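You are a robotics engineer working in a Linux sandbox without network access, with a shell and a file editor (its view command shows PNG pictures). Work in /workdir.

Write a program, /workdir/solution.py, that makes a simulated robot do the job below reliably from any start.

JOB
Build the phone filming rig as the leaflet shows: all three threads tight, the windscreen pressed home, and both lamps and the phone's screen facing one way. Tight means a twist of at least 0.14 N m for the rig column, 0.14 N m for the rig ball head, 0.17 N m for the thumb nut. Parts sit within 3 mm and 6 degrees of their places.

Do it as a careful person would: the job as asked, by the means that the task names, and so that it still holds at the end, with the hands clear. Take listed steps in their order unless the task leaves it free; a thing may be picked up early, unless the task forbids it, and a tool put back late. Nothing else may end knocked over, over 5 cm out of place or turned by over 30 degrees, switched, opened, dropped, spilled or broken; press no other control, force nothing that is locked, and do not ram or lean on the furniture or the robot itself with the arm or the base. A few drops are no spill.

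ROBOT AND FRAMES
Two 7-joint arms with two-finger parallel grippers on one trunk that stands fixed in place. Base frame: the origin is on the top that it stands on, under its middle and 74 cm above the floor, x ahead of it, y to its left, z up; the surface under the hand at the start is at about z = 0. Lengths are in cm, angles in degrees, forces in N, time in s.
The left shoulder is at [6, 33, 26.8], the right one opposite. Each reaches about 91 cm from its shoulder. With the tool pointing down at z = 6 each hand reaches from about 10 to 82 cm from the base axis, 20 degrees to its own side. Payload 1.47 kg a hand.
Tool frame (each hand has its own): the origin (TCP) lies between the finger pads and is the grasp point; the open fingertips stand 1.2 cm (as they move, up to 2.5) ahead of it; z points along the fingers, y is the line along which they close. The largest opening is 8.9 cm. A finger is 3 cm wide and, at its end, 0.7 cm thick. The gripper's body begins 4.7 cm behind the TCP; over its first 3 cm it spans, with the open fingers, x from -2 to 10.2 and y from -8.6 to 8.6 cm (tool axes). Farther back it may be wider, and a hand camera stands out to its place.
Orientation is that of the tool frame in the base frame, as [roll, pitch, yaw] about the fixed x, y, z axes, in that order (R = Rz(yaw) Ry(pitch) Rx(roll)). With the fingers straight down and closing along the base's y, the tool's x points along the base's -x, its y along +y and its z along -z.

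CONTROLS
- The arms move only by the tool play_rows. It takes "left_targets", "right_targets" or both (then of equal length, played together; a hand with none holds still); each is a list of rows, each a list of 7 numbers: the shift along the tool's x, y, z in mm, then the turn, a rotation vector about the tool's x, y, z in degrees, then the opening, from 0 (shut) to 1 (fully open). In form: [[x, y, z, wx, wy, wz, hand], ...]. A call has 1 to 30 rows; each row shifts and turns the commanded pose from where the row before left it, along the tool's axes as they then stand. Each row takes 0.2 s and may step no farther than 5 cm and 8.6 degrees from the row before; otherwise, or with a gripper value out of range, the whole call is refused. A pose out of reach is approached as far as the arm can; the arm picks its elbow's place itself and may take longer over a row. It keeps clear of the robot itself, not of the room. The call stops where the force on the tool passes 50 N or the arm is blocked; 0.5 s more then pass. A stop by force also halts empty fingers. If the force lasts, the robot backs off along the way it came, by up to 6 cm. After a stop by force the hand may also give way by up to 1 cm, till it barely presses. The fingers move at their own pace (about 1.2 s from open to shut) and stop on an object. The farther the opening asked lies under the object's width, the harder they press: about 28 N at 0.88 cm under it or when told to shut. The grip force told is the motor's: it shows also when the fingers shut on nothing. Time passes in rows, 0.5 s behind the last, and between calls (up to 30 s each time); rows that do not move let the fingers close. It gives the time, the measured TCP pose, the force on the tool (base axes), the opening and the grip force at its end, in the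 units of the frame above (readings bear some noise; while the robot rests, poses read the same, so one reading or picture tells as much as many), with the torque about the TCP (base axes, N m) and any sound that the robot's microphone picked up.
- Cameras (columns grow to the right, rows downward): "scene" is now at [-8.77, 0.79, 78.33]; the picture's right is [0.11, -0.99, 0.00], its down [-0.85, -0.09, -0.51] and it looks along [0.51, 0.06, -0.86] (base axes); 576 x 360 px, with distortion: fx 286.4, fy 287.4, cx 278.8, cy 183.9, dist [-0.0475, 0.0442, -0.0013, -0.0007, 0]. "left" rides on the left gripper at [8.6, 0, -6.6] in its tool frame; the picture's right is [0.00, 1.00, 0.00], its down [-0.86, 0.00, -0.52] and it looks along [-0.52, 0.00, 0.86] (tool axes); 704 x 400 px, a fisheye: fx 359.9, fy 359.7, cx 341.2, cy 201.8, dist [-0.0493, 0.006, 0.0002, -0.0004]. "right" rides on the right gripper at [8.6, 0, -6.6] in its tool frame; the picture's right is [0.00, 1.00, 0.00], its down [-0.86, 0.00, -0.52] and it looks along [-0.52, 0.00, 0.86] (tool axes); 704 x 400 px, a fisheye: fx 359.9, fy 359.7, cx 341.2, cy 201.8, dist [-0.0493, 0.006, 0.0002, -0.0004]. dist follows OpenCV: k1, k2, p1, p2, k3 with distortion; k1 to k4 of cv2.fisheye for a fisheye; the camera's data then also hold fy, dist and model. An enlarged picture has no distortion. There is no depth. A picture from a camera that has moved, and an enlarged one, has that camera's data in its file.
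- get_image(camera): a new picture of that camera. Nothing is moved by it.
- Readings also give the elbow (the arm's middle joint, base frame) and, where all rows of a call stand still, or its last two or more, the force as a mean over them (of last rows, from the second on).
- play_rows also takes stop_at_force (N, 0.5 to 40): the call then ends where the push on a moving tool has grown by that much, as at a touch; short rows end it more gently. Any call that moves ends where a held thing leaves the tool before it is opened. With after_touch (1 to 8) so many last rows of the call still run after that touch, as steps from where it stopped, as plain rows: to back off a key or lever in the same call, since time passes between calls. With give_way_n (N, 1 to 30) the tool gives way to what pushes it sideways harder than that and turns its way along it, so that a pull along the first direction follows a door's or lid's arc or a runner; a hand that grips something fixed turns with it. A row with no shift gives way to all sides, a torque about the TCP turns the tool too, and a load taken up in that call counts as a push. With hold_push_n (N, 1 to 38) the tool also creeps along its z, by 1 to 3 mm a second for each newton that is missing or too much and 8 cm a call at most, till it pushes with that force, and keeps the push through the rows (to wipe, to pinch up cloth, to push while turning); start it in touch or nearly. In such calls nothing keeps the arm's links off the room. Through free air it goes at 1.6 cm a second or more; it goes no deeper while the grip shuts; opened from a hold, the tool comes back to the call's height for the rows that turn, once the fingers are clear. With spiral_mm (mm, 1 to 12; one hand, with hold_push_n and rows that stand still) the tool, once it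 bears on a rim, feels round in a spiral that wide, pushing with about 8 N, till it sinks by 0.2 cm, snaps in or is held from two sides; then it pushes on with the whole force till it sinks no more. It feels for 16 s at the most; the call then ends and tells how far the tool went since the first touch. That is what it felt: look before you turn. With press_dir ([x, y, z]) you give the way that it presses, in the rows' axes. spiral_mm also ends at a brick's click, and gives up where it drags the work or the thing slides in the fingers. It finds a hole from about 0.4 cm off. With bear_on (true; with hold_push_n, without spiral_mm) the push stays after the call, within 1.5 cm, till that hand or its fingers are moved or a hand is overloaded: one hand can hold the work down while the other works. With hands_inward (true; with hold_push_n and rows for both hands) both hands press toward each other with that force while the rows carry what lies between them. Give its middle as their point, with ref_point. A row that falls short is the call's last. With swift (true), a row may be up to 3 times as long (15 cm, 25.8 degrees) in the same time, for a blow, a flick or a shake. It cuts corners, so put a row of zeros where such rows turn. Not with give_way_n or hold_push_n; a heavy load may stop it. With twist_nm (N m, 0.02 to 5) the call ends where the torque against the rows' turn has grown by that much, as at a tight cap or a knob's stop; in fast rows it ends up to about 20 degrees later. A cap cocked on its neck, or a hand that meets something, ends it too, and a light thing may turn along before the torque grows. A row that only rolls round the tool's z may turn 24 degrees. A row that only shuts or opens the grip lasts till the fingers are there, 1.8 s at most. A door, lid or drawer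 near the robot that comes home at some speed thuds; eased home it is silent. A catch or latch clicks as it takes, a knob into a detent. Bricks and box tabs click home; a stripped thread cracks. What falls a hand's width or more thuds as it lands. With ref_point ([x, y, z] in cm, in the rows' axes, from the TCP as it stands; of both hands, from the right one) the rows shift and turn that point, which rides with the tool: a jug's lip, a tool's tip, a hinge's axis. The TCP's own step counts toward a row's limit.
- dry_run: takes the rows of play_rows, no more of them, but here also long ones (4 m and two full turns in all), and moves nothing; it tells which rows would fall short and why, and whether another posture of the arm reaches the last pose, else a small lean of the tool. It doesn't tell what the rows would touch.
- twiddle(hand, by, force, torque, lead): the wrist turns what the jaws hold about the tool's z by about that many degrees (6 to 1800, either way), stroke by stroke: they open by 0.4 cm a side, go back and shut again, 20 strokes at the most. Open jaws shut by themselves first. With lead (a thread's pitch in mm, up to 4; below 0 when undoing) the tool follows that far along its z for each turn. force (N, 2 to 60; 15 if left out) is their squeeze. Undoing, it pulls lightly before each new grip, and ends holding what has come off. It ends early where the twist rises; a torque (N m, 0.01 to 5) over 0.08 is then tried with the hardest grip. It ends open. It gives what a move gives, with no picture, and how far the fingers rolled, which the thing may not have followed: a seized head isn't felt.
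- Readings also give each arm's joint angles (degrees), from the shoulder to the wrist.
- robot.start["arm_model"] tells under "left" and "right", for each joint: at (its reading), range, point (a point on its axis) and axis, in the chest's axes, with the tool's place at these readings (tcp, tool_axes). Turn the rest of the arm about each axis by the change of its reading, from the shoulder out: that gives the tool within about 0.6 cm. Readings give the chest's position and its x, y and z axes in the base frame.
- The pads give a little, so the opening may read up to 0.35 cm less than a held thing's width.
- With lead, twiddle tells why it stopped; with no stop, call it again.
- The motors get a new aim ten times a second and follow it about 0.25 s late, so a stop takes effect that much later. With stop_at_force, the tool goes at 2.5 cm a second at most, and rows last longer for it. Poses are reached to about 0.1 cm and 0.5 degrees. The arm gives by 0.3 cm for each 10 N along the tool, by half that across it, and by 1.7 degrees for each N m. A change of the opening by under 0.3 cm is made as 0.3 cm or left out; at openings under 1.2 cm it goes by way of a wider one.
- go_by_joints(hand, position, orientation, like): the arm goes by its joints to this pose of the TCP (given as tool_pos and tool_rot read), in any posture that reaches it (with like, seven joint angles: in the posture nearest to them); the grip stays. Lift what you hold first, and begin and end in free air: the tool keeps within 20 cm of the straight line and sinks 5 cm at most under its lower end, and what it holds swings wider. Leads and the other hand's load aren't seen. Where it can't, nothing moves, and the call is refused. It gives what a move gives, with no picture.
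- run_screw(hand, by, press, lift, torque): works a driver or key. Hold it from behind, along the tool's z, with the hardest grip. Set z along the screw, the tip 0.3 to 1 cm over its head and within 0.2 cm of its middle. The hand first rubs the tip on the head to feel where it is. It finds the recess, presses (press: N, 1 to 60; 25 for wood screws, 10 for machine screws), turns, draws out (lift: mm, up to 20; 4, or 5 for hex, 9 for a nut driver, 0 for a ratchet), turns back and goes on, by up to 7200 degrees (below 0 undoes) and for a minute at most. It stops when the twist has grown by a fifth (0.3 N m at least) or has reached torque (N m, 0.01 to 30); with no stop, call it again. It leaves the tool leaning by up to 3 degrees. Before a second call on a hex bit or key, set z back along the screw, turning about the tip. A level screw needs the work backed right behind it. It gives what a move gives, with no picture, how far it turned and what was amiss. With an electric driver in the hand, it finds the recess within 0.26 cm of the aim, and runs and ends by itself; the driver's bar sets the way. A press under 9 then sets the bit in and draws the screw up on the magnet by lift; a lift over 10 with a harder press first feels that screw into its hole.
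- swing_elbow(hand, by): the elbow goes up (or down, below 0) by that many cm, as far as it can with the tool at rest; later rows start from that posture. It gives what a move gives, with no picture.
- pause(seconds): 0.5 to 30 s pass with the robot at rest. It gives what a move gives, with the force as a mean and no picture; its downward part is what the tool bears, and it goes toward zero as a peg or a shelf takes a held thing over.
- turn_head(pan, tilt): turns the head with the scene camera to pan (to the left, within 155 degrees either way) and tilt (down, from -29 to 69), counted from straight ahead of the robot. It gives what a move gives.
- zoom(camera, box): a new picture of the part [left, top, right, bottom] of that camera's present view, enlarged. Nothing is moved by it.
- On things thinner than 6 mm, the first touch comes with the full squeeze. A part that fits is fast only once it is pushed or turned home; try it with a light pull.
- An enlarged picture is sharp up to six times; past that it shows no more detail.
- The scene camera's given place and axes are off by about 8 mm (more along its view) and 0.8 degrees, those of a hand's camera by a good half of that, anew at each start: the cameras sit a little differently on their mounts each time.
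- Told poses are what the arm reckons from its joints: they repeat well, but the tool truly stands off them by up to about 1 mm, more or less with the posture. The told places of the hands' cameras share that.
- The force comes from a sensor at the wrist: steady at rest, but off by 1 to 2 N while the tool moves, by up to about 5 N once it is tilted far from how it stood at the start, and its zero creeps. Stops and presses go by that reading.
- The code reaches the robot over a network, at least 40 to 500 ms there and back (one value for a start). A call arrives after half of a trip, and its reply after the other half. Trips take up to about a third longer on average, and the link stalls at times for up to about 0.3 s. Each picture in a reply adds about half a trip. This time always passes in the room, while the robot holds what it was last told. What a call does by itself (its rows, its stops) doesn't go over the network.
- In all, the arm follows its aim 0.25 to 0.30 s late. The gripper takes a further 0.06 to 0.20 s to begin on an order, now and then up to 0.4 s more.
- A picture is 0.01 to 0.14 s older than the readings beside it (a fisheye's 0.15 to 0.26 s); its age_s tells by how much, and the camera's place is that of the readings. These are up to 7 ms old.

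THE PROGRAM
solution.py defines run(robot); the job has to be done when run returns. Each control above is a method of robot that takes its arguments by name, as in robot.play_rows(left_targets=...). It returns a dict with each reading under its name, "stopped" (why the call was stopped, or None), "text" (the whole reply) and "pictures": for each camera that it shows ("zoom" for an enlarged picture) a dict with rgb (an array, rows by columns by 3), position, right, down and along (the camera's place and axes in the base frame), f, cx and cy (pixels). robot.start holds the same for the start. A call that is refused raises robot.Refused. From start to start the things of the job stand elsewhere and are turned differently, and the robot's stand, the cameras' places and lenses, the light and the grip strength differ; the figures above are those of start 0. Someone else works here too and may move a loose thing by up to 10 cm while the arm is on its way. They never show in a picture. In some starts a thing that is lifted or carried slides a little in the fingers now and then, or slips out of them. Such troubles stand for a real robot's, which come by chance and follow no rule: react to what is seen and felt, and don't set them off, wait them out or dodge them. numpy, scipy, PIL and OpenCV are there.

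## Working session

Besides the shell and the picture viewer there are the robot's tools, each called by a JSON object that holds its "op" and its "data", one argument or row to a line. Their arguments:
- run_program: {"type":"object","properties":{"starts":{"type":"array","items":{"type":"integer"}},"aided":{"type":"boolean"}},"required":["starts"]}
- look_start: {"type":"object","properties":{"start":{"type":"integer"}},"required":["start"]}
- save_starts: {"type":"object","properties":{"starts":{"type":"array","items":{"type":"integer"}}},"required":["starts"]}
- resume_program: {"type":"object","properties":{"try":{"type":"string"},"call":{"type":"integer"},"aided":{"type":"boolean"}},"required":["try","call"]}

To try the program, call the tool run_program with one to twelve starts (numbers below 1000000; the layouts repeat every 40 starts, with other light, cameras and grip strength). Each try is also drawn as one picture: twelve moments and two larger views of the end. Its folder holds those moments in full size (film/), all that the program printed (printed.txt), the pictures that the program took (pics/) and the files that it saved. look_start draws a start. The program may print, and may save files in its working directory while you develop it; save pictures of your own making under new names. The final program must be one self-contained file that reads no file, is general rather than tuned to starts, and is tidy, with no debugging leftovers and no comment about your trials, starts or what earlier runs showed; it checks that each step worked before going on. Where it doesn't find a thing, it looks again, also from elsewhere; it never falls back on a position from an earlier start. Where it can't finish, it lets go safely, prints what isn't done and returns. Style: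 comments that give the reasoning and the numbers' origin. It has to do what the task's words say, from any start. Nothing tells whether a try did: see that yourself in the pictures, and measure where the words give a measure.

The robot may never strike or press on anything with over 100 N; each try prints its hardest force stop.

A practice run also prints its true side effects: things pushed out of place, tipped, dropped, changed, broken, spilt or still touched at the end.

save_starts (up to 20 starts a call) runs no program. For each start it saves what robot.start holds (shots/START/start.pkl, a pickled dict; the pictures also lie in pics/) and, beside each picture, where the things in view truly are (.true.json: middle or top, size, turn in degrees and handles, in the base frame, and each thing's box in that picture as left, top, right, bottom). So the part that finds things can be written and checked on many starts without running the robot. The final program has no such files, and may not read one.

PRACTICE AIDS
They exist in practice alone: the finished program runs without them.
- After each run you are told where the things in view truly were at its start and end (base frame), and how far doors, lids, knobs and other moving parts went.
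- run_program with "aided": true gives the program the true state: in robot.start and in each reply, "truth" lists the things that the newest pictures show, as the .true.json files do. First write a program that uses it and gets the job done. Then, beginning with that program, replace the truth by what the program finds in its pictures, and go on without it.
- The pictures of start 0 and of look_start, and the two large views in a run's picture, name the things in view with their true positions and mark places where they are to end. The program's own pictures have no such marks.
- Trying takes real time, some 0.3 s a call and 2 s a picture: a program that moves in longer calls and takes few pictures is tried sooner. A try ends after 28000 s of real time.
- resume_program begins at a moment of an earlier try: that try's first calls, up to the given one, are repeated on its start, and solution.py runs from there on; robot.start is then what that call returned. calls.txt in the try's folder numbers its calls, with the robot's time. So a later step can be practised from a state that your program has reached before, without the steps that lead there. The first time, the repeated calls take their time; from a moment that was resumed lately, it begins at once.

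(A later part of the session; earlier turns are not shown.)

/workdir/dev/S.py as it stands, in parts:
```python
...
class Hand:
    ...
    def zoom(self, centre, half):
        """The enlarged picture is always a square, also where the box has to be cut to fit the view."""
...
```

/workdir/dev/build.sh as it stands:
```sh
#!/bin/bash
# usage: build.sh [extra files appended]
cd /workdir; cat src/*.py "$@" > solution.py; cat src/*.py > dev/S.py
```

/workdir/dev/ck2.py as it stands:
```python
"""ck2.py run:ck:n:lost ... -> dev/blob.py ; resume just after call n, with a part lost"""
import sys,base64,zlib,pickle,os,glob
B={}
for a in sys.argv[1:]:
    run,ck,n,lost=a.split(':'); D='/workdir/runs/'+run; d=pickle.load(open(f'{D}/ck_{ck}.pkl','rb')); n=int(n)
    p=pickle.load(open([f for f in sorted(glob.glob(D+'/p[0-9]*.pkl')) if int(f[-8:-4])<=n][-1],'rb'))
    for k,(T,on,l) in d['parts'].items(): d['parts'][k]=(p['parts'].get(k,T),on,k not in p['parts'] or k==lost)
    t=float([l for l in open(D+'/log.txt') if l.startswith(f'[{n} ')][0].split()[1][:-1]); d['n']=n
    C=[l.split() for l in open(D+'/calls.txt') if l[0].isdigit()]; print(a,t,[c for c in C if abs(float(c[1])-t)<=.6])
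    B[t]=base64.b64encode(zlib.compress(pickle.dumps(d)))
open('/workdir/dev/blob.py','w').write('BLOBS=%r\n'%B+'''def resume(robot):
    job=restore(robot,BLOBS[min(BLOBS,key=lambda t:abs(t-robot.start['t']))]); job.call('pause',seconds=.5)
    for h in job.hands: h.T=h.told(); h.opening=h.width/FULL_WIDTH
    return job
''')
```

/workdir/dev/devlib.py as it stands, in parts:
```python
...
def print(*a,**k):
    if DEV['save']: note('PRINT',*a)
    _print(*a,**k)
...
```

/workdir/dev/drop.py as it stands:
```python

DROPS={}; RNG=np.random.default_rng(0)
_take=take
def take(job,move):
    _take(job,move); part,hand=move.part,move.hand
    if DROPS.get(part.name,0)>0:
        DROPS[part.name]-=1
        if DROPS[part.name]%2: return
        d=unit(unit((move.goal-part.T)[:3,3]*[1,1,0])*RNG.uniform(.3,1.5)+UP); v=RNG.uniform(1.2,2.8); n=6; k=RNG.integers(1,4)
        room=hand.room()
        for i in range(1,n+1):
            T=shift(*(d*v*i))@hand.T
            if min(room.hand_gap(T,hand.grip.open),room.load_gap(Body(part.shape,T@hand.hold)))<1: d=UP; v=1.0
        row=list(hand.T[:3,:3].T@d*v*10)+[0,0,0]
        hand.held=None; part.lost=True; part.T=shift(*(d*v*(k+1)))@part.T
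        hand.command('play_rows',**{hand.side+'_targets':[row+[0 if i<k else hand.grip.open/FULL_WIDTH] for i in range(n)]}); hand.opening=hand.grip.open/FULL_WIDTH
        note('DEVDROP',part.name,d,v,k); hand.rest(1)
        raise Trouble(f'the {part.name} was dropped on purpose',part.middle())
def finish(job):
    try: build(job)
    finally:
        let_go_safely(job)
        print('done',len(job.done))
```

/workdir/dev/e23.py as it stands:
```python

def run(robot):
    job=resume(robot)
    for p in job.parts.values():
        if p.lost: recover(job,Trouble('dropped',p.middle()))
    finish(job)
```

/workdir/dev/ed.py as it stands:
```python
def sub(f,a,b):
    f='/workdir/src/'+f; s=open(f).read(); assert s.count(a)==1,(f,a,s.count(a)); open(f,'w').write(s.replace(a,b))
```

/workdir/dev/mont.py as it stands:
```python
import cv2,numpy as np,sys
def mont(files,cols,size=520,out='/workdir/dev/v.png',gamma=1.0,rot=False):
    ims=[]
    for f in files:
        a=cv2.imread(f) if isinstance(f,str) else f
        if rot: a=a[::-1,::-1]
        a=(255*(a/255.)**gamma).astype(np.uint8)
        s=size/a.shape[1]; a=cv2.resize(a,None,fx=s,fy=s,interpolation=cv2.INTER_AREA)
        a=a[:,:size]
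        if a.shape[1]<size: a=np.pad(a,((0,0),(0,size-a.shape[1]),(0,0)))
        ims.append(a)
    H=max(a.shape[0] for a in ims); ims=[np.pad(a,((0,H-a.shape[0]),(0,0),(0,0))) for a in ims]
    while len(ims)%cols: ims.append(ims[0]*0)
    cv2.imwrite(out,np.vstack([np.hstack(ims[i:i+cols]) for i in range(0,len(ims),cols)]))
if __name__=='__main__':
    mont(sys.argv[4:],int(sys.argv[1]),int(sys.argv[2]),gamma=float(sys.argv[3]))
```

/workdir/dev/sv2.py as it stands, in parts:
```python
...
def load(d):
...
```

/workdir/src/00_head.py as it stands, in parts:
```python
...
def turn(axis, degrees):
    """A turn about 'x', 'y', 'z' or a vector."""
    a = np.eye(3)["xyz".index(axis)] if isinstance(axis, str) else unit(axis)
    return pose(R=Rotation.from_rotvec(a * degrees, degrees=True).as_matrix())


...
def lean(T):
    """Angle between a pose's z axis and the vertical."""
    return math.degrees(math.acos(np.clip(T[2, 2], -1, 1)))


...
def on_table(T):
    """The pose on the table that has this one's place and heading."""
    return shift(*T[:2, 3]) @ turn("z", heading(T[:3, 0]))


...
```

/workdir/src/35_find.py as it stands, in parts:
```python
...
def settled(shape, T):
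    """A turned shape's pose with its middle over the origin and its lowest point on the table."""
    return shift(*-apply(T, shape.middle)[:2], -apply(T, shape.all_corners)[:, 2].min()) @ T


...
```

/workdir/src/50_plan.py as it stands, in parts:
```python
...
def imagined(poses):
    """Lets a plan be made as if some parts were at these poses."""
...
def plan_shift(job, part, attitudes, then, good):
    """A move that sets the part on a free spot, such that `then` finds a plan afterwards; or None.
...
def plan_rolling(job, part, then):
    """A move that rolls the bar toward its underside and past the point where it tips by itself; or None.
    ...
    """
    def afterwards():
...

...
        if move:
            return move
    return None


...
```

```bash
cd /workdir/dev && export OMP_NUM_THREADS=1 OPENBLAS_NUM_THREADS=1 && grep -n "def plan_rolling" -A20 ../src/50_plan.py && python3 - <<'E'
from ed import sub
sub('50_plan.py','''    def afterwards():
        with imagined({part: on_table(part.T)}):
            return then()

    for angle in (50, 90) if lean(part.T) < 160 else (155, -155):
        rolled = settled(part.shape, turn("x", math.copysign(1, part.T[2, 1]) * angle))
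        move = plan_shift(job, part, lambda spot: [spot @ turn("z", a) @ rolled for a in range(0, 360, 20)], afterwards, 9)
        if move:
            return move
    return None
''','''    def afterwards():
        with imagined({part: on_table(part.T) @ rest}):
            return then() if lean(rest) < 5 else plan_rolling(job, part, then)

    # The angles at which it is let go, and at which it then comes to rest.
    side = math.copysign(1, part.T[2, 1])
    for angles in ((155, 130), (-155, -130)) if lean(part.T) > 160 else ((50, 0), (90, 90)) if lean(part.T) > 110 else ((50, 0),):
        rolled, rest = (settled(part.shape, turn("x", side * angle)) for angle in angles)
        move = plan_shift(job, part, lambda spot: [spot @ turn("z", a) @ rolled for a in range(0, 360, 20)], afterwards, 16)
        if move:
            return move
    return None
''')
E
sed -i 's/for ang in (90,-130,180)/for ang in eval(os.environ.get("A","(90,-130,180)"))/' t40.py
(A='(180,)' timeout 500 python3 t40.py 3 25 9 > fa.txt & A='(180,)' timeout 500 python3 t40.py 23 0 5 > fb.txt; wait; cut -c1-420 fa.txt fb.txt)
```

```text
149:def plan_rolling(job, part, then):
150-    """A move that rolls the bar toward its underside and past the point where it tips by itself; or None.
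151-
152-    From its side that is 30 degrees, and from its pegs 12.  The fingers must not end up under it.
153-    """
154-    def afterwards():
155-        with imagined({part: on_table(part.T)}):
156-            return then()
157-
158-    for angle in (50, 90) if lean(part.T) < 160 else (155, -155):
159-        rolled = settled(part.shape, turn("x", math.copysign(1, part.T[2, 1]) * angle))
160-        move = plan_shift(job, part, lambda spot: [spot @ turn("z", a) @ rolled for a in range(0, 360, 20)], afterwards, 9)
161-        if move:
162-            return move
163-    return None
164-
165-
166-def plan_drag(job, part):
167-    """For a low part that no grip gets at: a move that drags it toward the open with the fingertips on it, or None."""
168-    if np.ptp(part.cloud()[:, 2]) > 4.5:
169-        return None
3 180 [18. 13.] -157 True 57s SHIFT bar right 8.75 | PRINT rolled 155 130 | SHIFT bar left 8.02 | PRINT rolled 50 0 | FIT bar right 1.27
25 180 [16. 10.] -42 True 37s SHIFT bar right 8.95 | PRINT rolled 155 130 | SHIFT bar right 8.22 | PRINT rolled 50 0 | FIT bar left 1.27
9 180 [15.  7.] 151 True 21s SHIFT bar right 8.38 | PRINT rolled 155 130 | SHIFT bar left 7.54 | PRINT rolled 50 0 | FIT bar right 1.26
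23 180 [22. 36.] 100 True 17s SHIFT bar right 15.45 | PRINT rolled 155 130 | SHIFT bar left 7.68 | PRINT rolled 50 0 | FIT bar left 1.27
0 180 [ 24. -28.] -121 True 19s SHIFT bar left 15.21 | PRINT rolled 155 130 | SHIFT bar left 11.77 | PRINT rolled 50 0 | FIT bar left 1.26
5 180 [50. 37.] -76 True 38s SHIFT bar left 9.53 | PRINT rolled 155 130 | SHIFT bar left 8.93 | PRINT rolled 50 0 | FIT bar left 1.29
```

```bash
cd /workdir && python3 dev/ck2.py 033_start345:bar:464:bar && dev/build.sh dev/devlib.py dev/blob.py dev/drop.py dev/e23.py && sed -n 460,468p runs/033_start345/calls.txt | cut -c1-160
```

```text
033_start345:bar:464:bar 1033.0 [['464', '1032.8', 's', 'pause']]
460 1021.5 s play_rows
461 1026.3 s go_by_joints
462 1028.6 s go_by_joints
463 1030.4 s go_by_joints
464 1032.8 s pause
465 1034.9 s play_rows
466 1037.0 s go_by_joints
467 1039.8 s go_by_joints
468 1042.0 s go_by_joints
```

{"op": "resume_program", "data": {
  "try": "033_start345",
  "call": 464
}}

```text
start 345: the program ran to its end; ended at 4225 s after 1811 calls; force stops 1, the hardest at 70 N; side effects: none; picture: runs/034_start345/film.png
truly, at the start (base frame, cm): cross bar middle [17.8, 27.9, 1.2], turned 83.0 degrees; video lamp middle [29.2, -47.6, 3.4], turned -123.0 degrees; white lamp filter middle [37.0, -39.0, 4.8], turned -90.0 degrees; video lamp middle [51.0, -41.0, 3.4], turned -157.0 degrees; orange lamp filter middle [41.0, -39.0, 4.8], turned -90.0 degrees; phone cradle middle [49.6, -15.9, 3.5], turned -56.0 degrees; teal phone middle [45.5, -39.0, 8.0], turned -90.0 degrees; rig microphone middle [34.9, 8.8, 3.8], turned 118.0 degrees; rig column middle [20.6, -1.2, 1.2], turned -167.0 degrees; rig ball head middle [24.1, -14.3, 1.9],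 turned -25.0 degrees; thumb nut middle [34.8, 19.9, 1.1], turned -108.0 degrees; foam windscreen middle [63.6, -24.9, 1.7], turned -3.0 degrees; weighted rig base middle [37.5, -4.5, 1.4], turned -90.0 degrees; leaflet middle [67.8, 5.1, 13.3], turned -85.0 degrees
truly, at the end (base frame, cm): cross bar middle [37.6, -4.5, 15.3], turned 82.0 degrees; video lamp middle [35.4, -18.8, 18.7], turned -98.0 degrees; white lamp filter middle [38.3, 10.0, 20.5], turned -98.0 degrees; video lamp middle [39.4, 9.8, 18.7], turned -98.0 degrees; orange lamp filter middle [41.0, -39.0, 4.8], turned -90.0 degrees; phone cradle middle [56.6, -11.2, 1.2], turned -96.0 degrees; teal phone middle [58.0, -28.1, 0.4], turned -84.0 degrees; rig microphone middle [36.7, -10.8, 19.1], turned 83.0 degrees; rig column middle [37.5, -4.5, 5.4], turned 40.0 degrees; rig ball head middle [37.6, -4.1, 12.0], turned 75.0 degrees; thumb nut middle [37.5, -4.5, 16.4], turned -166.0 degrees; foam windscreen middle [36.7, -10.8, 22.2], turned 16.0 degrees
Fitting the white filter: the white filter doesn't go into its seat.
While recovering: the white filter doesn't go into its seat.
Fitting the phone: the phone doesn't go into its seat.
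While recovering: the arm was stopped on its way.
Fitting the phone: the phone doesn't go into its seat.
Fitting the phone: the cradle isn't where it was.
Fitting the phone: the cradle isn't where it was.
Fitting the phone: the cradle isn't where it was.
Fitting the phone: the cradle isn't where it was.
done 10
```

```bash
cd /workdir && L=runs/034_start345/log.txt; sed -n '1,/checkpoint nut/p' $L | grep -v review | cut -c1-170; echo ...; sed -n '/checkpoint white/,$p' $L | grep -v " stop \| review " | cut -c1-150 | awk 'NR<=48'
```

```text
[472 1046] search bar 0.86 [44.1 25.66 1.47] 90.14
[472 1046] checkpoint bar
[472 1046] SHIFT bar right 5.34 [44.2 28.04]
[476 1057] measure bar 1 q0.92 n220 [ 0.12 0.01 0.03 0.51 -0.25 0.05] 0.92
[479 1063] measure bar 2 q0.91 n373 [-0.03 -0.01 -0.03 0.32 -0.29 -0. ] 0.88
[483 1069] width 1.20 28.10 [0.3 0.2 0.6]
[485 1070] hold bar q0.89 n79 [-0.05 -0. 0.36 0.15 -1.26 0.06] None 1.20
[490 1079] hold bar q0.97 n70 [-0.13 0.03 -0.08 -0.23 1.05 -0.08] 0.32 1.20
[494 1088] put down [-0.02 -0.05 0.26] [0.1 0.6 0.4]
[509 1114] search bar 0.87 [44.04 27.51 0.03] 0.04
[509 1114] FIT bar left 1.26 2.80 [[ 9. 8. -0. 147. 0. 25. -52.] [ 50. 7. -0. 118. -0. 54. -35.]]
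[513 1121] measure bar 1 q0.96 n243 [ 0.03 -0.08 0.08 0.13 -0.03 0.03] 0.96
[516 1127] measure bar 2 q0.94 n533 [-0.01 0.01 -0.01 0.04 -0.22 0.03] 0.93
[520 1133] width 2.80 28.60 [1.1 0.7 0.3]
[522 1135] hold bar q0.97 n199 [-0.1 0. 0.08 0. -1.1 0.09] None 2.80
[530 1148] measure ball head 2 q0.82 n510 [ 0.02 -0.13 0.05 -0.02 0. -0. ] 0.79
[534 1153] hold bar q0.99 n197 [-0.07 0. 0.1 0. -0.09 0.01] 0.13 2.80
[539 1163] stop 1.68 [-0.1 0.1 -0.1]
[541 1165] bears 1.56 [-0.2 0.5 -0.4] [-0.07, 0.17, 0.01]
[545 1176] stop -0.01 [-0.1 -0.1 0.1]
[545 1176] down bar -0.01
[549 1181] measure bar 1 q0.99 n285 [ 0.03 -0.04 0.03 -0.23 -0.15 -0.4 ] 0.99
[549 1181] checkpoint nut
...
[836 1800] checkpoint white filter
[836 1800] FIT white filter right 2.32 0.30 [[ -11. -16. 0. 159. 0. 37. -102.] [ 53. 12. -0. 98. 0. 69. -29.]]
[841 1808] measure white filter 1 q0.92 n134 [-0.07 0.04 0. 0.16 -0.14 -0.52] 0.92
[844 1813] measure white filter 2 q0.93 n279 [ 0.05 -0.03 0.1 -0.28 0.12 0.15] 0.94
[848 1819] width 0.28 24.90 [ 0. -0.3 -0.1]
[850 1820] hold white filter q1.00 n67 [ 0.16 0.02 0.11 -0.12 0.04 0.23] None 0.33
[859 1837] measure lamp 1 2 q0.86 n475 [-0. -0.03 0.1 0.12 0.26 0.2 ] 0.82
[862 1841] hold white filter q0.99 n85 [ 0.25 0.02 0.02 -0.16 0.07 -0.14] -0.02 0.28
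[869 1851] bears 5.19 [0.1 0.1 0.1] [-0.07, 0.07, -0.02]
[874 1859] bears 5.16 [-0.1 0.2 0. ] [-0.1, 0.08, -0.02]
[878 1864] bears 5.16 [0. 0.2 0. ] [-0.1, 0.08, -0.02]
[882 1870] bears 5.16 [0. 0.2 0.3] [-0.13, 0.09, -0.03]
[887 1878] bears 5.10 [ 0.3 0.2 -0.3] [-0.09, 0.07, -0.01]
[892 1885] bears 5.06 [-0.2 -0.3 0.9] [-0.1, 0.08, -0.02]
[892 1885] down white filter 5.06
[895 1888] hold white filter q0.99 n84 [-0.09 0. -0.01 0.47 -0.07 -0.42] -0.02 0.28
[902 1899] bears 5.14 [-0.1 -0.3 1.1] [-0.05, 0.1, -0.02]
[907 1906] bears 5.12 [-0.2 -0.2 1.3] [-0.08, 0.1, -0.02]
[912 1913] bears 5.12 [-0.2 -0.3 1.6] [-0.08, 0.09, -0.02]
[917 1921] bears 5.10 [ 0.1 -0.4 1.1] [-0.07, 0.05, -0.02]
[922 1928] bears 5.08 [-0.4 -0.4 1.1] [-0.07, 0.06, -0.03]
[927 1936] bears 5.06 [-0.3 -0.2 1. ] [-0.08, 0.09, -0.03]
[927 1936] down white filter 5.06
[930 1939] hold white filter q1.00 n84 [-0.04 -0. -0.05 0.38 -0.04 0.2 ] -0.02 0.28
[937 1950] bears 5.15 [ 0.1 -0.3 1. ] [-0.06, 0.07, -0.02]
[942 1958] bears 5.13 [ 0.5 -0.3 1.1] [-0.07, 0.09, -0.02]
[947 1965] bears 5.07 [ 0. -0.3 0.9] [-0.06, 0.07, -0.02]
[952 1972] bears 5.08 [ 0.1 -0.3 1. ] [-0.06, 0.07, -0.03]
[957 1980] bears 5.07 [ 0. -0.2 1. ] [-0.08, 0.07, -0.02]
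[962 1987] bears 5.05 [ 0.3 -0.4 1.5] [-0.11, 0.07, -0.02]
[962 1987] down white filter 5.05
[965 1990] hold white filter q0.99 n84 [-0.04 -0. -0.03 -0.15 -0.04 0.01] -0.02 0.28
[972 2001] bears 5.13 [-0.2 -0.1 0.1] [-0.07, 0.09, -0.02]
[976 2007] bears 5.14 [-0.3 0. 0.2] [-0.07, 0.07, -0.02]
[981 2014] bears 5.11 [-0.4 -0.3 0.9] [-0.09, 0.08, -0.02]
[986 2021] bears 5.11 [-0.4 -0.1 0. ] [-0.06, 0.07, -0.02]
[991 2028] bears 5.07 [-0.5 -0.2 0.1] [-0.05, 0.05, -0.02]
[996 2036] bears 5.06 [-0.4 0. 0.1] [-0.08, 0.05, -0.01]
[996 2036] down white filter 5.06
[999 2039] hold white filter q0.98 n83 [-0.04 0. -0. 0.2 -0.04 0.06] -0.02 0.28
[1006 2050] bears 5.10 [-0.3 -0.2 1.5] [-0.07, 0.06, -0.02]
[1011 2057] bears 5.12 [-0.2 -0.5 1.6] [-0.04, 0.08, -0.02]
[1016 2064] bears 5.10 [-0.3 -0.3 1.5] [-0.07, 0.06, -0.02]
[1021 2072] bears 5.10 [-0.3 -0.4 1.6] [-0.07, 0.07, -0.02]
[1026 2079] bears 5.06 [-0.2 -0.3 1.4] [-0.07, 0.08, -0.02]
[1031 2086] bears 5.07 [-0.1 -0.5 1.5] [-0.05, 0.04, -0.01]
[1031 2086] down white filter 5.07
[1034 2089] hold white filter q0.94 n83 [-0.03 0. -0.02 0.04 -0.04 0.01] -0.02 0.28
```

```bash
cd /workdir && L=runs/034_start345/log.txt; sed -n '/checkpoint white/,$p' $L | grep -v " stop \| review \| bears " | cut -c1-150 | awk 'NR>=20' | grep -v "hold white\|down white" | head -90
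```

```text
[1176 2299] PRINT Fitting the white filter: the white filter doesn't go into its seat.
[1405 2617] PRINT While recovering: the white filter doesn't go into its seat.
[1424 2655] search white filter 0.70 [ 48.56 -22.25 0.53] 0.07
[1424 2655] askew 0.71 [ 48.56 -22.26 3.47] [ 0.01 -0.01 1. ]
[1434 2677] FIT white filter right 1.80 0.30 [[ 14. 8. 0. 135. -0. 37. -76.] [ 53. 12. -0. 98. 0. 70. -29.]]
[1438 2684] measure white filter 1 q0.86 n207 [ 0. -0.05 -0.34 -0.1 0.31 -0.39] 0.86
[1441 2690] measure white filter 2 q0.89 n372 [-0.01 0. -0.03 -0.05 -0.17 0.06] 0.93
[1445 2696] width 0.28 25.20 [-0.4 -0.5 0.8]
[1455 2711] measure lamp 1 2 q0.85 n479 [-0.09 0.05 -0.03 0.01 -0.2 -0.25] 0.79
[1471 2744] measure white filter 1 q0.99 n101 [-0.06 -0.04 0.1 -0.02 -0.16 -0. ] 0.99
[1471 2744] checkpoint phone
[1471 2744] FIT phone right 0.23 0.86 [[ -9. -7. 0. 139. 0. 48. -99.] [ 47. -1. -0. 103. 0. 78. -35.]]
[1476 2753] measure phone 1 q0.99 n179 [-0.07 0.02 0.04 -0.02 -0.06 -0.5 ] 0.99
[1479 2759] measure phone 2 q0.99 n339 [ 0.03 -0.01 0.08 -0.03 0.14 0.13] 0.98
[1483 2766] width 0.85 27.10 [ 0.1 -0.5 -0.5]
[1485 2767] hold phone q0.94 n84 [-0.21 0.02 0.12 0.24 -0.6 0.01] None 0.85
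[1492 2779] measure cradle 2 q0.84 n418 [-0.12 -0.01 0.09 0.11 -0.04 -0.11] 0.91
[1495 2783] hold phone q0.87 n91 [-0.19 0.01 0.03 0.04 -1.7 0.02] 0.25 0.85
[1526 2830] down phone 5.00
[1529 2832] hold phone q0.86 n96 [ 0. -0.04 -0.36 -0.66 -0.73 0.26] 0.25 0.85
[1558 2875] down phone 5.31
[1561 2878] hold phone q0.87 n92 [-0.06 0.02 -0.03 0.61 0.07 -0.01] 0.25 0.85
[1589 2918] down phone 5.61
[1592 2921] hold phone q0.87 n89 [-0.05 0.01 0.02 0.01 -0.2 0.03] 0.25 0.85
[1605 2940] down phone 5.40
[1608 2942] hold phone q0.90 n88 [-0.11 -0.02 -0.08 -0.01 0.23 -0.04] 0.25 0.85
[1639 2986] down phone 5.64
[1642 2989] hold phone q0.86 n91 [-0.04 -0.01 -0.13 0.19 0.95 -0.07] 0.25 0.85
[1665 3027] down phone 4.00
[1668 3030] hold phone q0.88 n86 [0.06 0. 0.01 0.7 1.07 0.05] 0.25 0.88
[1679 3051] down phone 4.15
[1682 3054] hold phone q0.87 n86 [-0.1 -0.01 0.01 0.06 0.31 0.18] 0.25 0.88
[1694 3075] down phone 4.37
[1697 3078] hold phone q0.90 n92 [-0.49 0.04 0.29 1.09 3.26 -0.34] 0.25 0.88
[1729 3128] down phone 4.30
[1732 3132] hold phone q0.89 n94 [ 0.1 -0.03 0.02 -0.43 1.69 0.44] 0.25 0.88
[1732 3132] PRINT Fitting the phone: the phone doesn't go into its seat.
[1734 3138] heard: thud
[1737 3141] hold phone q0.89 n89 [-0.35 0. 0.05 0.75 -1. -0.05] 0.25 0.88
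[1769 3184] down phone 4.45
[1772 3188] hold phone q0.86 n82 [ 0.85 -0.16 -0.42 3.04 -5.78 -0.7 ] 0.25 0.95
[1773 3190] stopped: stopped in row 2 (right hand): the force on the tool passed its limit at 70 N (the readings are from after the stop); the command
[1774 3191] PRINT While recovering: the arm was stopped on its way.
[1791 3220] search phone 0.89 [ 50.24 -22.87 0.39] 89.92
[1803 3242] SHIFT phone right 9.43 [ 65.37 -27.29]
[1809 3258] measure phone 1 q1.00 n190 [-0.07 -0.03 0.08 0.12 -0.01 -0.07] 1.00
[1813 3264] measure phone 2 q0.99 n362 [-0. 0.01 0. 0.08 -0.23 0.06] 0.99
[1813 3264] way round 0.97 [np.float64(0.1492833696140826), np.float64(0.7462594701346151)]
[1818 3276] support [0.05 0.09] [-0.3 -1.1 -0.2]
[1820 3280] width 7.20 27.30 [ 0. -0.9 0.6]
[1822 3282] hold phone q0.95 n154 [-0.01 0.01 -0.02 -0.07 0.01 0.08] None 7.20
[1827 3290] hold phone q0.96 n154 [ 0. -0. -0. 0.02 -0.01 0.02] -0.01 7.20
[1831 3299] put down [ 0.03 -0.02 0.12] [ 0.1 -0.7 -1.4]
[1835 3304] measure phone 1 q0.99 n186 [ 0.04 0.02 0.02 0.02 -0.12 0.25] 0.99
[1835 3304] FIT phone right 5.94 7.20 [[ 30. 26. -19. 123. 143. 4. 48.] [ 28. 39. 0. 67. 34. 119. -139.]]
[1840 3313] measure phone 1 q0.96 n246 [ 0.01 0.02 0.05 -0.1 -0.08 0.04] 0.96
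[1845 3322] measure phone 2 q0.97 n447 [ 0.01 -0. -0. -0.05 0.29 0.08] 0.98
[1845 3322] way round 0.96 [np.float64(0.22194156364191245), np.float64(0.7387629025219238)]
[1851 3337] support [0.04 0.05] [-0.2 -1.2 4.1]
[1853 3341] width 7.20 28.00 [-0.4 -0.2 3.1]
[1855 3342] hold phone q0.98 n114 [ 0.06 0.03 -0.02 0.1 0.07 0.38] None 7.20
[1857 3348] REFUSED go_by_joints it found no way there; nothing moved right [ 18.8 5.5 -0.5 138.5 105.3 -7.5 85. ] [ 22.97 -17.56 -0.72 118.39 51.43 2
[1857 3348] REFUSED go_by_joints it found no way there; nothing moved right [ 18.8 5.5 -0.5 138.5 105.3 -7.5 85. ] [ 21.46 -6.29 -1.08 128.89 77.14 6.
[1865 3363] measure cradle 1 q0.96 n15 [-0.46 -0.33 -0.02 -0.06 0.09 1.55] 0.96
[1871 3374] hold phone q0.93 n113 [-0.05 -0.02 -0.02 -0.14 0.08 -0.12] -0.05 7.20
[1880 3402] down phone -0.60
[1883 3407] hold phone q0.93 n113 [ 0.03 -0.01 -0.03 0.05 -0.01 0.03] -0.05 7.20
[1892 3436] down phone -0.60
[1895 3441] hold phone q0.93 n113 [ 0.04 0.01 -0.04 0.02 -0. 0.01] -0.05 7.20
[1904 3470] down phone -0.60
[1907 3475] hold phone q0.94 n113 [ 0.03 -0.03 -0.02 0.09 -0.02 0.09] -0.05 7.20
[1916 3504] down phone -0.60
[1919 3509] hold phone q0.93 n113 [ 0.05 0.03 -0.06 -0.09 -0. -0.09] -0.05 7.20
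[1928 3538] down phone -0.60
[1931 3543] hold phone q0.93 n113 [ 0.03 -0.02 -0.03 0.16 -0.01 0.09] -0.05 7.20
[1940 3572] down phone -0.60
[1943 3577] hold phone q0.94 n113 [ 0.04 0.01 -0.05 -0.08 0.01 -0.05] -0.05 7.20
[1952 3606] down phone -0.60
[1955 3610] hold phone q0.91 n113 [ 0.03 -0.01 -0.04 -0.16 -0.01 -0.06] -0.05 7.20
[1964 3639] down phone -0.60
[1967 3644] hold phone q0.93 n113 [ 0.04 0.01 -0.04 0.01 -0.01 -0.02] -0.05 7.20
[1976 3672] down phone -0.60
[1979 3678] hold phone q0.93 n113 [ 0.03 -0.02 -0.03 0.06 -0.02 0.08] -0.05 7.20
[1979 3678] PRINT Fitting the phone: the phone doesn't go into its seat.
[1984 3690] REFUSED go_by_joints it found no way there; nothing moved right [ 9.6 -16.8 7.7 111.7 82.4 17.2 -57.1] [ 0.53 -5.79 12.76 119.08 123.8 1.6
[1986 3694] REFUSED go_by_joints it found no way there; nothing moved right [ 3.9 -5.4 9.5 118.7 124.5 1.2 -21. ] [ -7.56 5.65 17.01 126.3 165.07 -13.
[1991 3702] hold phone q0.96 n112 [ 0.03 0.01 -0.04 -0.14 -0.06 -0.05] -0.05 7.20
[1995 3711] put down [ 0.04 0.01 -0.02] [ 0.2 -1. -1.5]
[1999 3717] measure phone 1 q0.96 n215 [-0.16 0.03 -0.03 0.11 -0.07 -0.05] 0.96
[2012 3739] FIT phone right 7.20 7.20 [[ 5. 25. 0. 145. -0. -25. 0.] [ 28. 38. 1. 67. 33. 119. 40.]]
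```

```bash
cd /workdir && L=runs/034_start345/log.txt; awk -F'[][ ]' '$2>=862 && $2<=892' $L | cut -c1-120; echo; awk -F'[][ ]' '$2>=1455 && $2<=1471' $L | cut -c1-120; echo;  awk -F'[][ ]' '$2>=1495 && $2<=1530' $L | cut -c1-120; echo; awk -F'[][ ]' '$2>=1640 && $2<=1682' $L | cut -c1-120; grep -n "down\|measure" $L | sed -n '/nut/,/white/p' | cut -c1-110 | head -40;  cd dev; export OMP_NUM_THREADS=1; ls ../runs/034_start345/p08[3-9]*.pkl ../runs/034_start345/p14[7-9]*.pkl | xargs -n1 basename | tr '\n' ' '
```

```text
[862 1841] hold white filter q0.99 n85 [ 0.25 0.02 0.02 -0.16 0.07 -0.14] -0.02 0.28
[867 1849] stop 5.31 [ 0.1 0.4 -1.4]
[869 1851] bears 5.19 [0.1 0.1 0.1] [-0.07, 0.07, -0.02]
[872 1856] stop 5.28 [ 0.1 0.5 -1.6]
[874 1859] bears 5.16 [-0.1 0.2 0. ] [-0.1, 0.08, -0.02]
[876 1862] stop 5.28 [ 0. 0.6 -1.3]
[878 1864] bears 5.16 [0. 0.2 0. ] [-0.1, 0.08, -0.02]
[880 1867] stop 5.28 [ 0.2 0.6 -1.3]
[882 1870] bears 5.16 [0. 0.2 0.3] [-0.13, 0.09, -0.03]
[885 1875] stop 5.22 [ 0.3 0.5 -1.7]
[887 1878] bears 5.10 [ 0.3 0.2 -0.3] [-0.09, 0.07, -0.01]
[890 1883] stop 5.18 [ 0.2 0.3 -1.4]
[892 1885] bears 5.06 [-0.2 -0.3 0.9] [-0.1, 0.08, -0.02]
[892 1885] down white filter 5.06

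[1455 2711] measure lamp 1 2 q0.85 n479 [-0.09 0.05 -0.03 0.01 -0.2 -0.25] 0.79
[1459 2716] hold white filter q0.98 n84 [-0.04 0.01 -0.11 -0.16 -0.06 -0.18] 0.11 0.33
[1467 2739] stop 0.10 [ 0. -0.2 0.9]
[1467 2739] down white filter 0.10
[1471 2744] measure white filter 1 q0.99 n101 [-0.06 -0.04 0.1 -0.02 -0.16 -0. ] 0.99
[1471 2744] checkpoint phone
[1471 2744] FIT phone right 0.23 0.86 [[ -9. -7. 0. 139. 0. 48. -99.] [ 47. -1. -0. 103. 0. 78. -35.]]

[1495 2783] hold phone q0.87 n91 [-0.19 0.01 0.03 0.04 -1.7 0.02] 0.25 0.85
[1502 2794] stop 5.33 [ 0.4 0.8 -1. ]
[1504 2797] bears 5.21 [0.4 1.2 2.1] [0.36, -0.11, 0.01]
[1508 2803] stop 5.24 [-0.3 0.8 -0.4]
[1510 2806] bears 5.12 [0.5 1.2 2.4] [0.35, -0.04, -0.01]
[1514 2812] stop 5.16 [ 0.1 0.8 -2.2]
[1516 2814] bears 5.04 [0.2 0.7 2.1] [0.36, -0.05, 0.0]
[1519 2820] stop 5.13 [ 0. 0.5 -2.4]
[1521 2822] bears 5.01 [0.6 1.1 2.2] [0.43, -0.08, 0.0]
[1524 2827] stop 5.12 [-0.1 0.1 -1.5]
[1526 2830] bears 5.00 [0. 0.3 2.2] [0.3, 0.01, -0.01]
[1526 2830] down phone 5.00
[1529 2832] hold phone q0.86 n96 [ 0. -0.04 -0.36 -0.66 -0.73 0.26] 0.25 0.85

[1642 2989] hold phone q0.86 n91 [-0.04 -0.01 -0.13 0.19 0.95 -0.07] 0.25 0.85
[1651 3007] stop 4.12 [-0.2 0.3 -1.1]
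[1653 3010] bears 4.00 [-0.4 0.2 0.4] [0.52, 0.03, 0.0]
[1655 3013] stop 4.14 [-0.4 0. -0.3]
[1657 3015] bears 4.02 [-0.6 0.2 1.5] [0.51, 0.03, 0.0]
[1659 3018] stop 4.12 [-0.2 0.5 -1.1]
[1661 3021] bears 4.00 [-0.5 0.2 0.3] [0.51, 0.02, 0.0]
[1663 3024] stop 4.12 [-0.5 -0.3 -0.1]
[1665 3027] bears 4.00 [-0.6 0.2 2.2] [0.49, 0.01, 0.0]
[1665 3027] down phone 4.00
[1668 3030] hold phone q0.88 n86 [0.06 0. 0.01 0.7 1.07 0.05] 0.25 0.88
[1677 3048] stop 4.27 [-0.2 -0.1 1. ]
[1679 3051] bears 4.15 [0. 0. 4.2] [0.07, 0.08, 0.01]
[1679 3051] down phone 4.15
[1682 3054] hold phone q0.87 n86 [-0.1 -0.01 0.01 0.06 0.31 0.18] 0.25 0.88
39:[557 1201] measure nut 1 q1.00 n99 [-0.11 -0. 0.03 -0.03 0.1 -0.34] 1.00
40:[561 1210] measure nut 2 q1.00 n215 [ 0.01 -0.01 0.03 -0.04 0.11 -0.28] 1.00
43:[575 1231] measure ball head 2 q0.93 n499 [-0. 0.17 -0.04 -0. -0. 0. ] 0.92
57:[635 1442] measure bar 1 q1.00 n220 [-0. -0.03 0.01 0.02 -0.01 -5.21] 1.00
58:[637 1444] measure nut 1 q1.00 n110 [-0.02 -0.05 0.08 0.21 0.26 0.07] 1.00
61:[641 1451] measure lamp 1 1 q1.00 n248 [-0.06 0.02 -0.05 0.2 -0.18 -0.09] 1.00
62:[645 1458] measure lamp 1 2 q0.93 n508 [ 0.07 -0.01 0.06 -0.09 0.21 -0.02] 0.97
65:[659 1482] measure bar 2 q0.98 n346 [ 0.04 0.01 0.01 -0.01 -0.02 0.02] 0.99
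68:[670 1505] down lamp 1 -0.01
69:[674 1510] measure lamp 1 1 q0.94 n228 [-0.01 0.01 -0.03 0.08 0.13 0.17] 0.94
72:[681 1526] measure cradle 1 q0.96 n225 [-0.07 -0.12 0.05 -0.11 0.25 -0.35] 0.96
73:[684 1532] measure cradle 2 q0.97 n362 [-0. -0. -0.01 0.03 -0.08 0.01] 1.00
76:[699 1555] measure bar 2 q0.97 n326 [ 0.01 -0.14 0.09 -0.1 0.01 -0.32] 0.98
79:[710 1577] down cradle 0.03
80:[714 1582] measure cradle 1 q1.00 n128 [-0.03 0.06 -0.07 -0.04 -0.14 0.04] 1.00
83:[719 1593] measure microphone 1 q1.00 n219 [ 0.03 -0. -0. 0.24 0.35 -0.05] 1.00
84:[723 1600] measure microphone 2 q0.94 n448 [-0.01 -0. 0.01 -0.1 -0.04 -0.05] 0.89
87:[737 1621] measure bar 2 q0.98 n352 [ 0.03 0.04 -0.08 0.01 -0.01 0.03] 0.98
90:[747 1641] down microphone -0.00
91:[751 1647] measure microphone 1 q1.00 n216 [-0.02 -0.03 -0.02 -0.07 -0.42 1.11] 1.00
94:[757 1660] measure lamp 2 1 q1.00 n247 [ 0.03 0.06 0.08 -0.25 -0.12 -0.99] 1.00
95:[761 1667] measure lamp 2 2 q0.99 n502 [-0.03 -0.02 0.04 0.32 0.05 -0.08] 0.97
98:[776 1690] measure bar 2 q0.98 n297 [-0.01 0.13 -0.03 -0.04 -0. 0.3 ] 0.96
101:[788 1713] down lamp 2 0.03
102:[792 1718] measure lamp 2 1 q0.94 n232 [-0.02 -0.02 0.01 0.23 0.09 0.14] 0.94
105:[797 1729] measure windscreen 1 q1.00 n169 [ 0. -0.02 0.02 -0.08 0.05 -2.07] 1.00
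106:[800 1734] measure windscreen 2 q1.00 n345 [-0. 0.01 0.02 0.07 0.01 -1.15] 1.00
109:[814 1755] measure microphone 2 q0.99 n399 [ 0.01 -0.03 0.05 0.12 -0.06 1.16] 0.98
112:[825 1778] down windscreen 0.16
116:[836 1800] measure windscreen 1 q1.00 n168 [ 0.01 -0.03 0.09 0.05 0.01 0.41] 1.00
119:[841 1808] measure white filter 1 q0.92 n134 [-0.07 0.04 0. 0.16 -0.14 -0.52] 0.92
p0836.pkl p0841.pkl p0844.pkl p0850.pkl p0855.pkl p0859.pkl p0862.pkl p0895.pkl p1471.pkl p1476.pkl p1479.pkl p1485.pkl p1489.pkl p1492.pkl p1495.pkl 
```

```bash
cd /workdir/dev; export OMP_NUM_THREADS=1; python3 pv.py 034_start345 4 480 850 855 862 895 1485 1489 1492 1495; grep -n "A stop\|stopped" ../runs/034_start345/calls.txt | head -3; sed -n 866,872p ../runs/034_start345/calls.txt | cut -c1-200
```

```text
866 1847.3 s play_rows
867 1848.8 s pause
868 1850.0 s play_rows
869 1851.4 s pause
870 1852.7 s play_rows
871 1854.8 s play_rows
872 1856.2 s pause
```

View /workdir/dev/v.png

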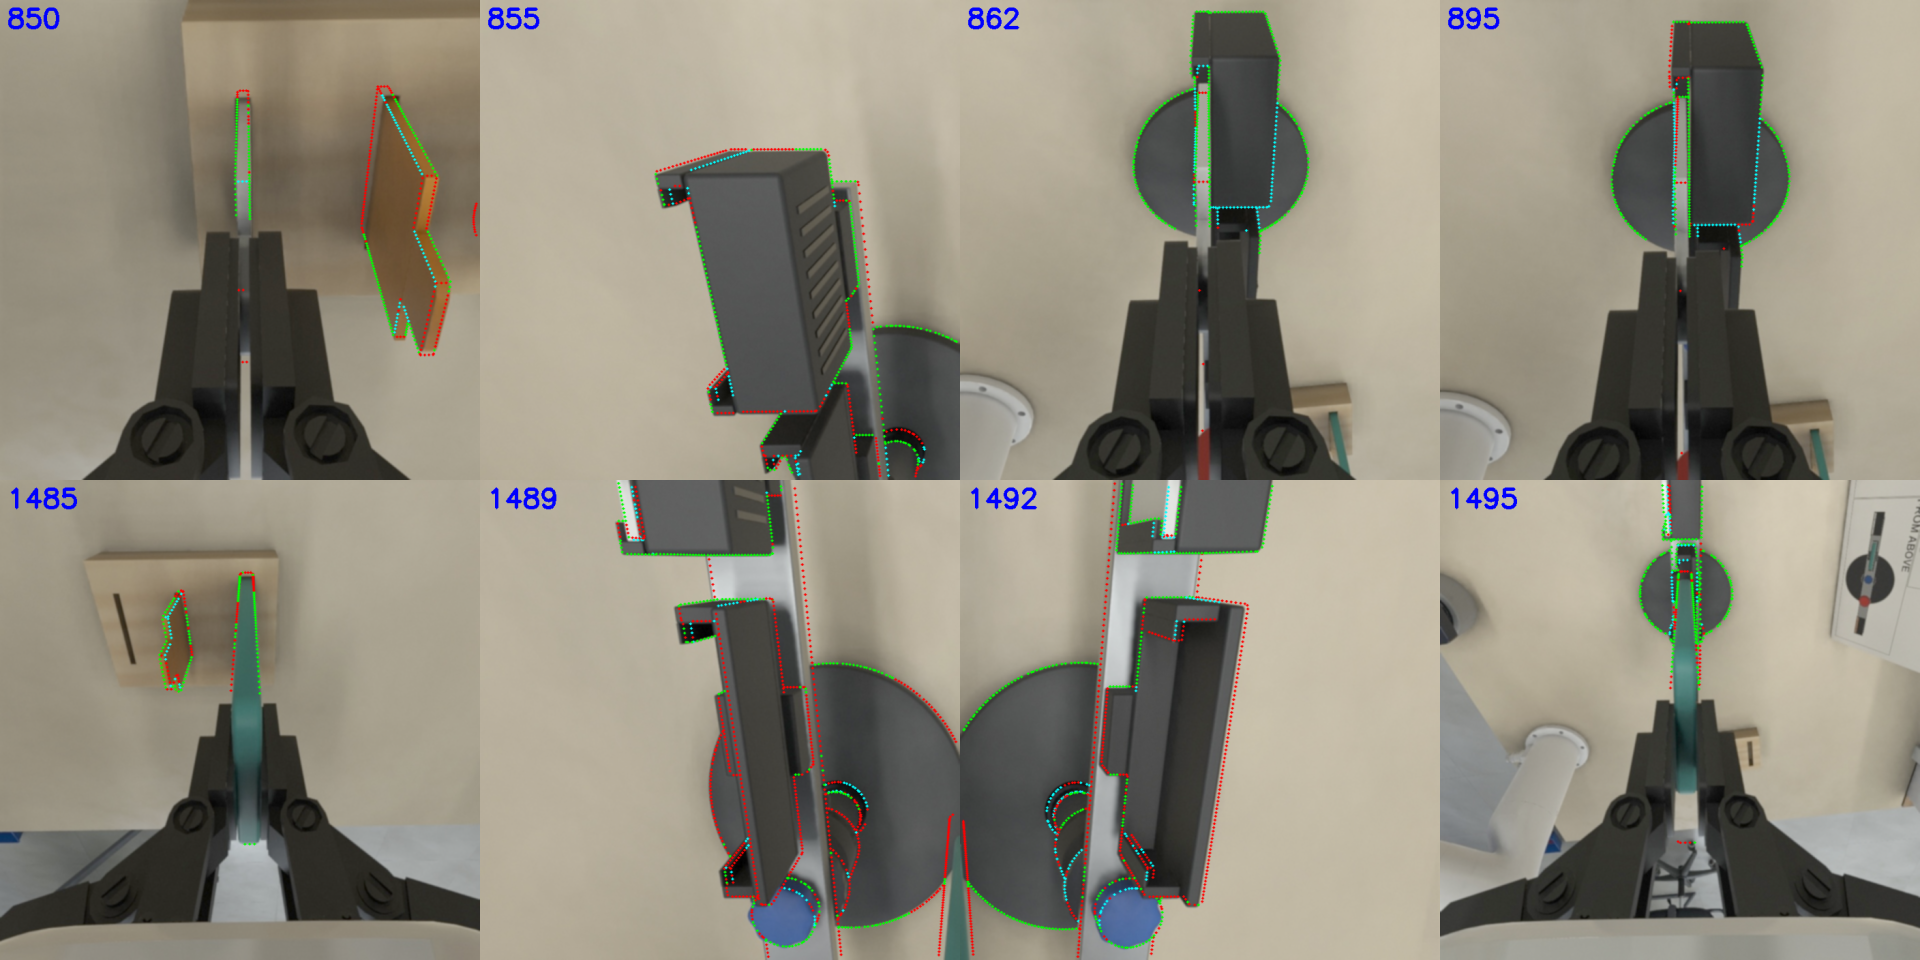

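```bash
cd /workdir && cat > solution.py <<'E'
import numpy as np,pickle
def run(robot):
    s=robot.get_image(camera='scene'); p=s['pictures']['scene']; out={'full':p,'r':{k:v for k,v in s.items() if k!='pictures'}}
    print({k:v for k,v in p.items() if k!='rgb'})
    t=np.array(robot.start['right_tool_pos'])-[0,0,8]
    c=np.array([p[k] for k in('right','down','along')])@(t-p['position']); uv=c[:2]/c[2]*p['f']+[p['cx'],p['cy']]
    for h in (36,48,70):
        z=robot.zoom(camera='scene',box=[*(uv-h).tolist(),*(uv+h).tolist()])['pictures']['zoom']; out[h]=z; print(h,z['rgb'].shape,z['f'],z['cx'],z['cy'],z['position'],z['along'])
    pickle.dump(out,open('head.pkl','wb'))
E
python3 - <<'E'
import pickle
A=pickle.load(open('/workdir/dev/allT.pkl','rb'))
print([(n,[round(t['yaw']) for t in A[n] if t['name']=='leaflet' and t['centre'][0]<85][0],[tuple(round(x) for x in t['centre'][:2]) for t in A[n] if 'base' in t['name']][0]) for n in range(40)])
E
```

```text
[(0, -90, (38, 6)), (1, -88, (28, -10)), (2, -91, (32, -4)), (3, -90, (38, -4)), (4, -92, (38, 6)), (5, -86, (38, 6)), (6, -90, (38, 6)), (7, -93, (38, 26)), (8, -88, (38, -4)), (9, -92, (38, -4)), (10, -96, (32, 0)), (11, -86, (32, 10)), (12, -80, (38, 16)), (13, -83, (38, -4)), (14, -102, (38, 6)), (15, -92, (38, -24)), (16, -90, (38, 6)), (17, -92, (38, -14)), (18, -98, (38, 6)), (19, -89, (38, 6)), (20, -86, (38, -4)), (21, -134, (38, 13)), (22, -87, (38, 6)), (23, -98, (38, -14)), (24, -91, (38, -14)), (25, -85, (38, -4)), (26, -88, (38, -4)), (27, -92, (38, 6)), (28, -87, (38, -4)), (29, -92, (38, 6)), (30, -91, (38, 6)), (31, -91, (38, 6)), (32, -97, (38, -14)), (33, -92, (38, -10)), (34, -92, (38, 6)), (35, -90, (38, -4)), (36, -84, (38, -10)), (37, -83, (32, -10)), (38, -96, (38, 0)), (39, -93, (38, 16))]
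```

{"op": "resume_program", "data": {
  "try": "034_start345",
  "call": 862
}}

```text
start 345: the program ran to its end; ended at 1841 s after 4 calls; force stops 0; side effects: vr filter0 is still touched; picture: runs/035_start345/film.png
truly, at the start (base frame, cm): cross bar middle [17.8, 27.9, 1.2], turned 83.0 degrees; video lamp middle [29.2, -47.6, 3.4], turned -123.0 degrees; white lamp filter middle [37.0, -39.0, 4.8], turned -90.0 degrees; video lamp middle [51.0, -41.0, 3.4], turned -157.0 degrees; orange lamp filter middle [41.0, -39.0, 4.8], turned -90.0 degrees; phone cradle middle [49.6, -15.9, 3.5], turned -56.0 degrees; teal phone middle [45.5, -39.0, 8.0], turned -90.0 degrees; rig microphone middle [34.9, 8.8, 3.8], turned 118.0 degrees; rig column middle [20.6, -1.2, 1.2], turned -167.0 degrees; rig ball head middle [24.1, -14.3, 1.9], turned -25.0 degrees; thumb nut middle [34.8, 19.9, 1.1], turned -108.0 degrees; foam windscreen middle [63.6, -24.9, 1.7], turned -3.0 degrees; weighted rig base middle [37.5, -4.5, 1.4], turned -90.0 degrees; leaflet middle [67.8, 5.1, 13.3], turned -85.0 degrees
truly, at the end (base frame, cm): cross bar middle [37.5, -4.4, 15.3], turned 82.0 degrees; video lamp middle [35.4, -18.7, 18.7], turned -98.0 degrees; white lamp filter middle [38.4, 10.0, 27.0], turned -98.0 degrees; video lamp middle [56.8, 1.2, 1.4], turned 88.0 degrees; orange lamp filter middle [41.0, -39.0, 4.8], turned -90.0 degrees; phone cradle middle [38.3, 1.9, 18.8], turned -98.0 degrees; teal phone middle [45.5, -39.0, 8.0], turned -90.0 degrees; rig microphone middle [22.1, -10.9, 3.8], turned 134.0 degrees; rig column middle [37.5, -4.5, 5.4], turned 40.0 degrees; rig ball head middle [37.6, -4.0, 12.0], turned 75.0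 degrees; thumb nut middle [37.5, -4.5, 16.4], turned -167.0 degrees; foam windscreen middle [36.6, -10.9, 17.7], turned 9.0 degrees; weighted rig base middle [37.5, -4.5, 1.4], turned -90.0 degrees; leaflet middle [70.7, 5.1, 13.3], turned -91.0 degrees
{'position': array([-8.78, -0.1 , 78.28]), 'right': array([-0.0129, -0.9999,  0.    ]), 'down': array([-0.8636,  0.0112, -0.5041]), 'along': array([ 0.5041, -0.0065, -0.8636]), 'f': 295.7, 'cx': 278.8, 'cy': 183.9, 'fy': 296.8, 'dist': array([-0.0475,  0.0442, -0.0013, -0.0007,  0.    ]), 'model': 'radial', 'age_s': 0.033}
36 (358, 576, 3) 1467.8 509.3 446.9 [-8.78 -0.1  78.28] [ 0.5041 -0.0065 -0.8636]
48 (358, 576, 3) 1100.6 454.2 380.1 [-8.78 -0.1  78.28] [ 0.5041 -0.0065 -0.8636]
70 (358, 576, 3) 753.5 402.1 317.1 [-8.78 -0.1  78.28] [ 0.5041 -0.0065 -0.8636]
```

{"op": "resume_program", "data": {
  "try": "034_start345",
  "call": 1495
}}

```text
start 345: the program ran to its end; ended at 2800 s after 4 calls; force stops 0; side effects: vr phone is still touched; picture: runs/036_start345/film.png
truly, at the start (base frame, cm): cross bar middle [17.8, 27.9, 1.2], turned 83.0 degrees; video lamp middle [29.2, -47.6, 3.4], turned -123.0 degrees; white lamp filter middle [37.0, -39.0, 4.8], turned -90.0 degrees; video lamp middle [51.0, -41.0, 3.4], turned -157.0 degrees; orange lamp filter middle [41.0, -39.0, 4.8], turned -90.0 degrees; phone cradle middle [49.6, -15.9, 3.5], turned -56.0 degrees; teal phone middle [45.5, -39.0, 8.0], turned -90.0 degrees; rig microphone middle [34.9, 8.8, 3.8], turned 118.0 degrees; rig column middle [20.6, -1.2, 1.2], turned -167.0 degrees; rig ball head middle [24.1, -14.3, 1.9], turned -25.0 degrees; thumb nut middle [34.8, 19.9, 1.1], turned -108.0 degrees; foam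 windscreen middle [63.6, -24.9, 1.7], turned -3.0 degrees; weighted rig base middle [37.5, -4.5, 1.4], turned -90.0 degrees; leaflet middle [67.8, 5.1, 13.3], turned -85.0 degrees
truly, at the end (base frame, cm): cross bar middle [37.5, -4.4, 15.3], turned 82.0 degrees; video lamp middle [35.4, -18.7, 18.7], turned -98.0 degrees; white lamp filter middle [45.4, -21.8, 0.2], turned -90.0 degrees; video lamp middle [56.8, 1.2, 1.4], turned 88.0 degrees; orange lamp filter middle [41.0, -39.0, 4.8], turned -90.0 degrees; phone cradle middle [38.4, 1.9, 18.8], turned -98.0 degrees; teal phone middle [38.4, 1.9, 31.5], turned -98.0 degrees; rig microphone middle [22.1, -10.9, 3.8], turned 134.0 degrees; rig column middle [37.5, -4.5, 5.4], turned 39.0 degrees; rig ball head middle [37.6, -4.0, 12.0], turned 75.0 degrees; thumb nut middle [37.5, -4.5, 16.4], turned -167.0 degrees; foam windscreen middle [36.5, -10.9, 17.7], turned 8.0 degrees; weighted rig base middle [37.5, -4.5, 1.4], turned -90.0 degrees; leaflet middle [70.7, 5.1, 13.3], turned -91.0 degrees
{'position': array([-8.78, -0.1 , 78.28]), 'right': array([-0.0129, -0.9999,  0.    ]), 'down': array([-0.8636,  0.0112, -0.5041]), 'along': array([ 0.504 , -0.0065, -0.8637]), 'f': 295.7, 'cx': 278.8, 'cy': 183.9, 'fy': 296.8, 'dist': array([-0.0475,  0.0442, -0.0013, -0.0007,  0.    ]), 'model': 'radial', 'age_s': 0.035}
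36 (358, 576, 3) 1466.2 347.7 550.9 [-8.78 -0.1  78.28] [ 0.504  -0.0065 -0.8637]
48 (358, 576, 3) 1099.6 332.7 458.5 [-8.78 -0.1  78.28] [ 0.504  -0.0065 -0.8637]
70 (358, 576, 3) 753.5 318.6 371.0 [-8.78 -0.1  78.28] [ 0.504  -0.0065 -0.8637]
```

```bash
cd /workdir/dev; python3 - <<'E'
import pickle,cv2,numpy as np
rows=[]
for r in ('035','036'):
    d=pickle.load(open(f'/workdir/runs/{r}_start345/head.pkl','rb'))
    rows.append(np.hstack([d[k]['rgb'][:358,:,::-1] for k in ('full',36,70)]))
cv2.imwrite('v.png',np.vstack(rows))
E
```

```text
(no output)
```

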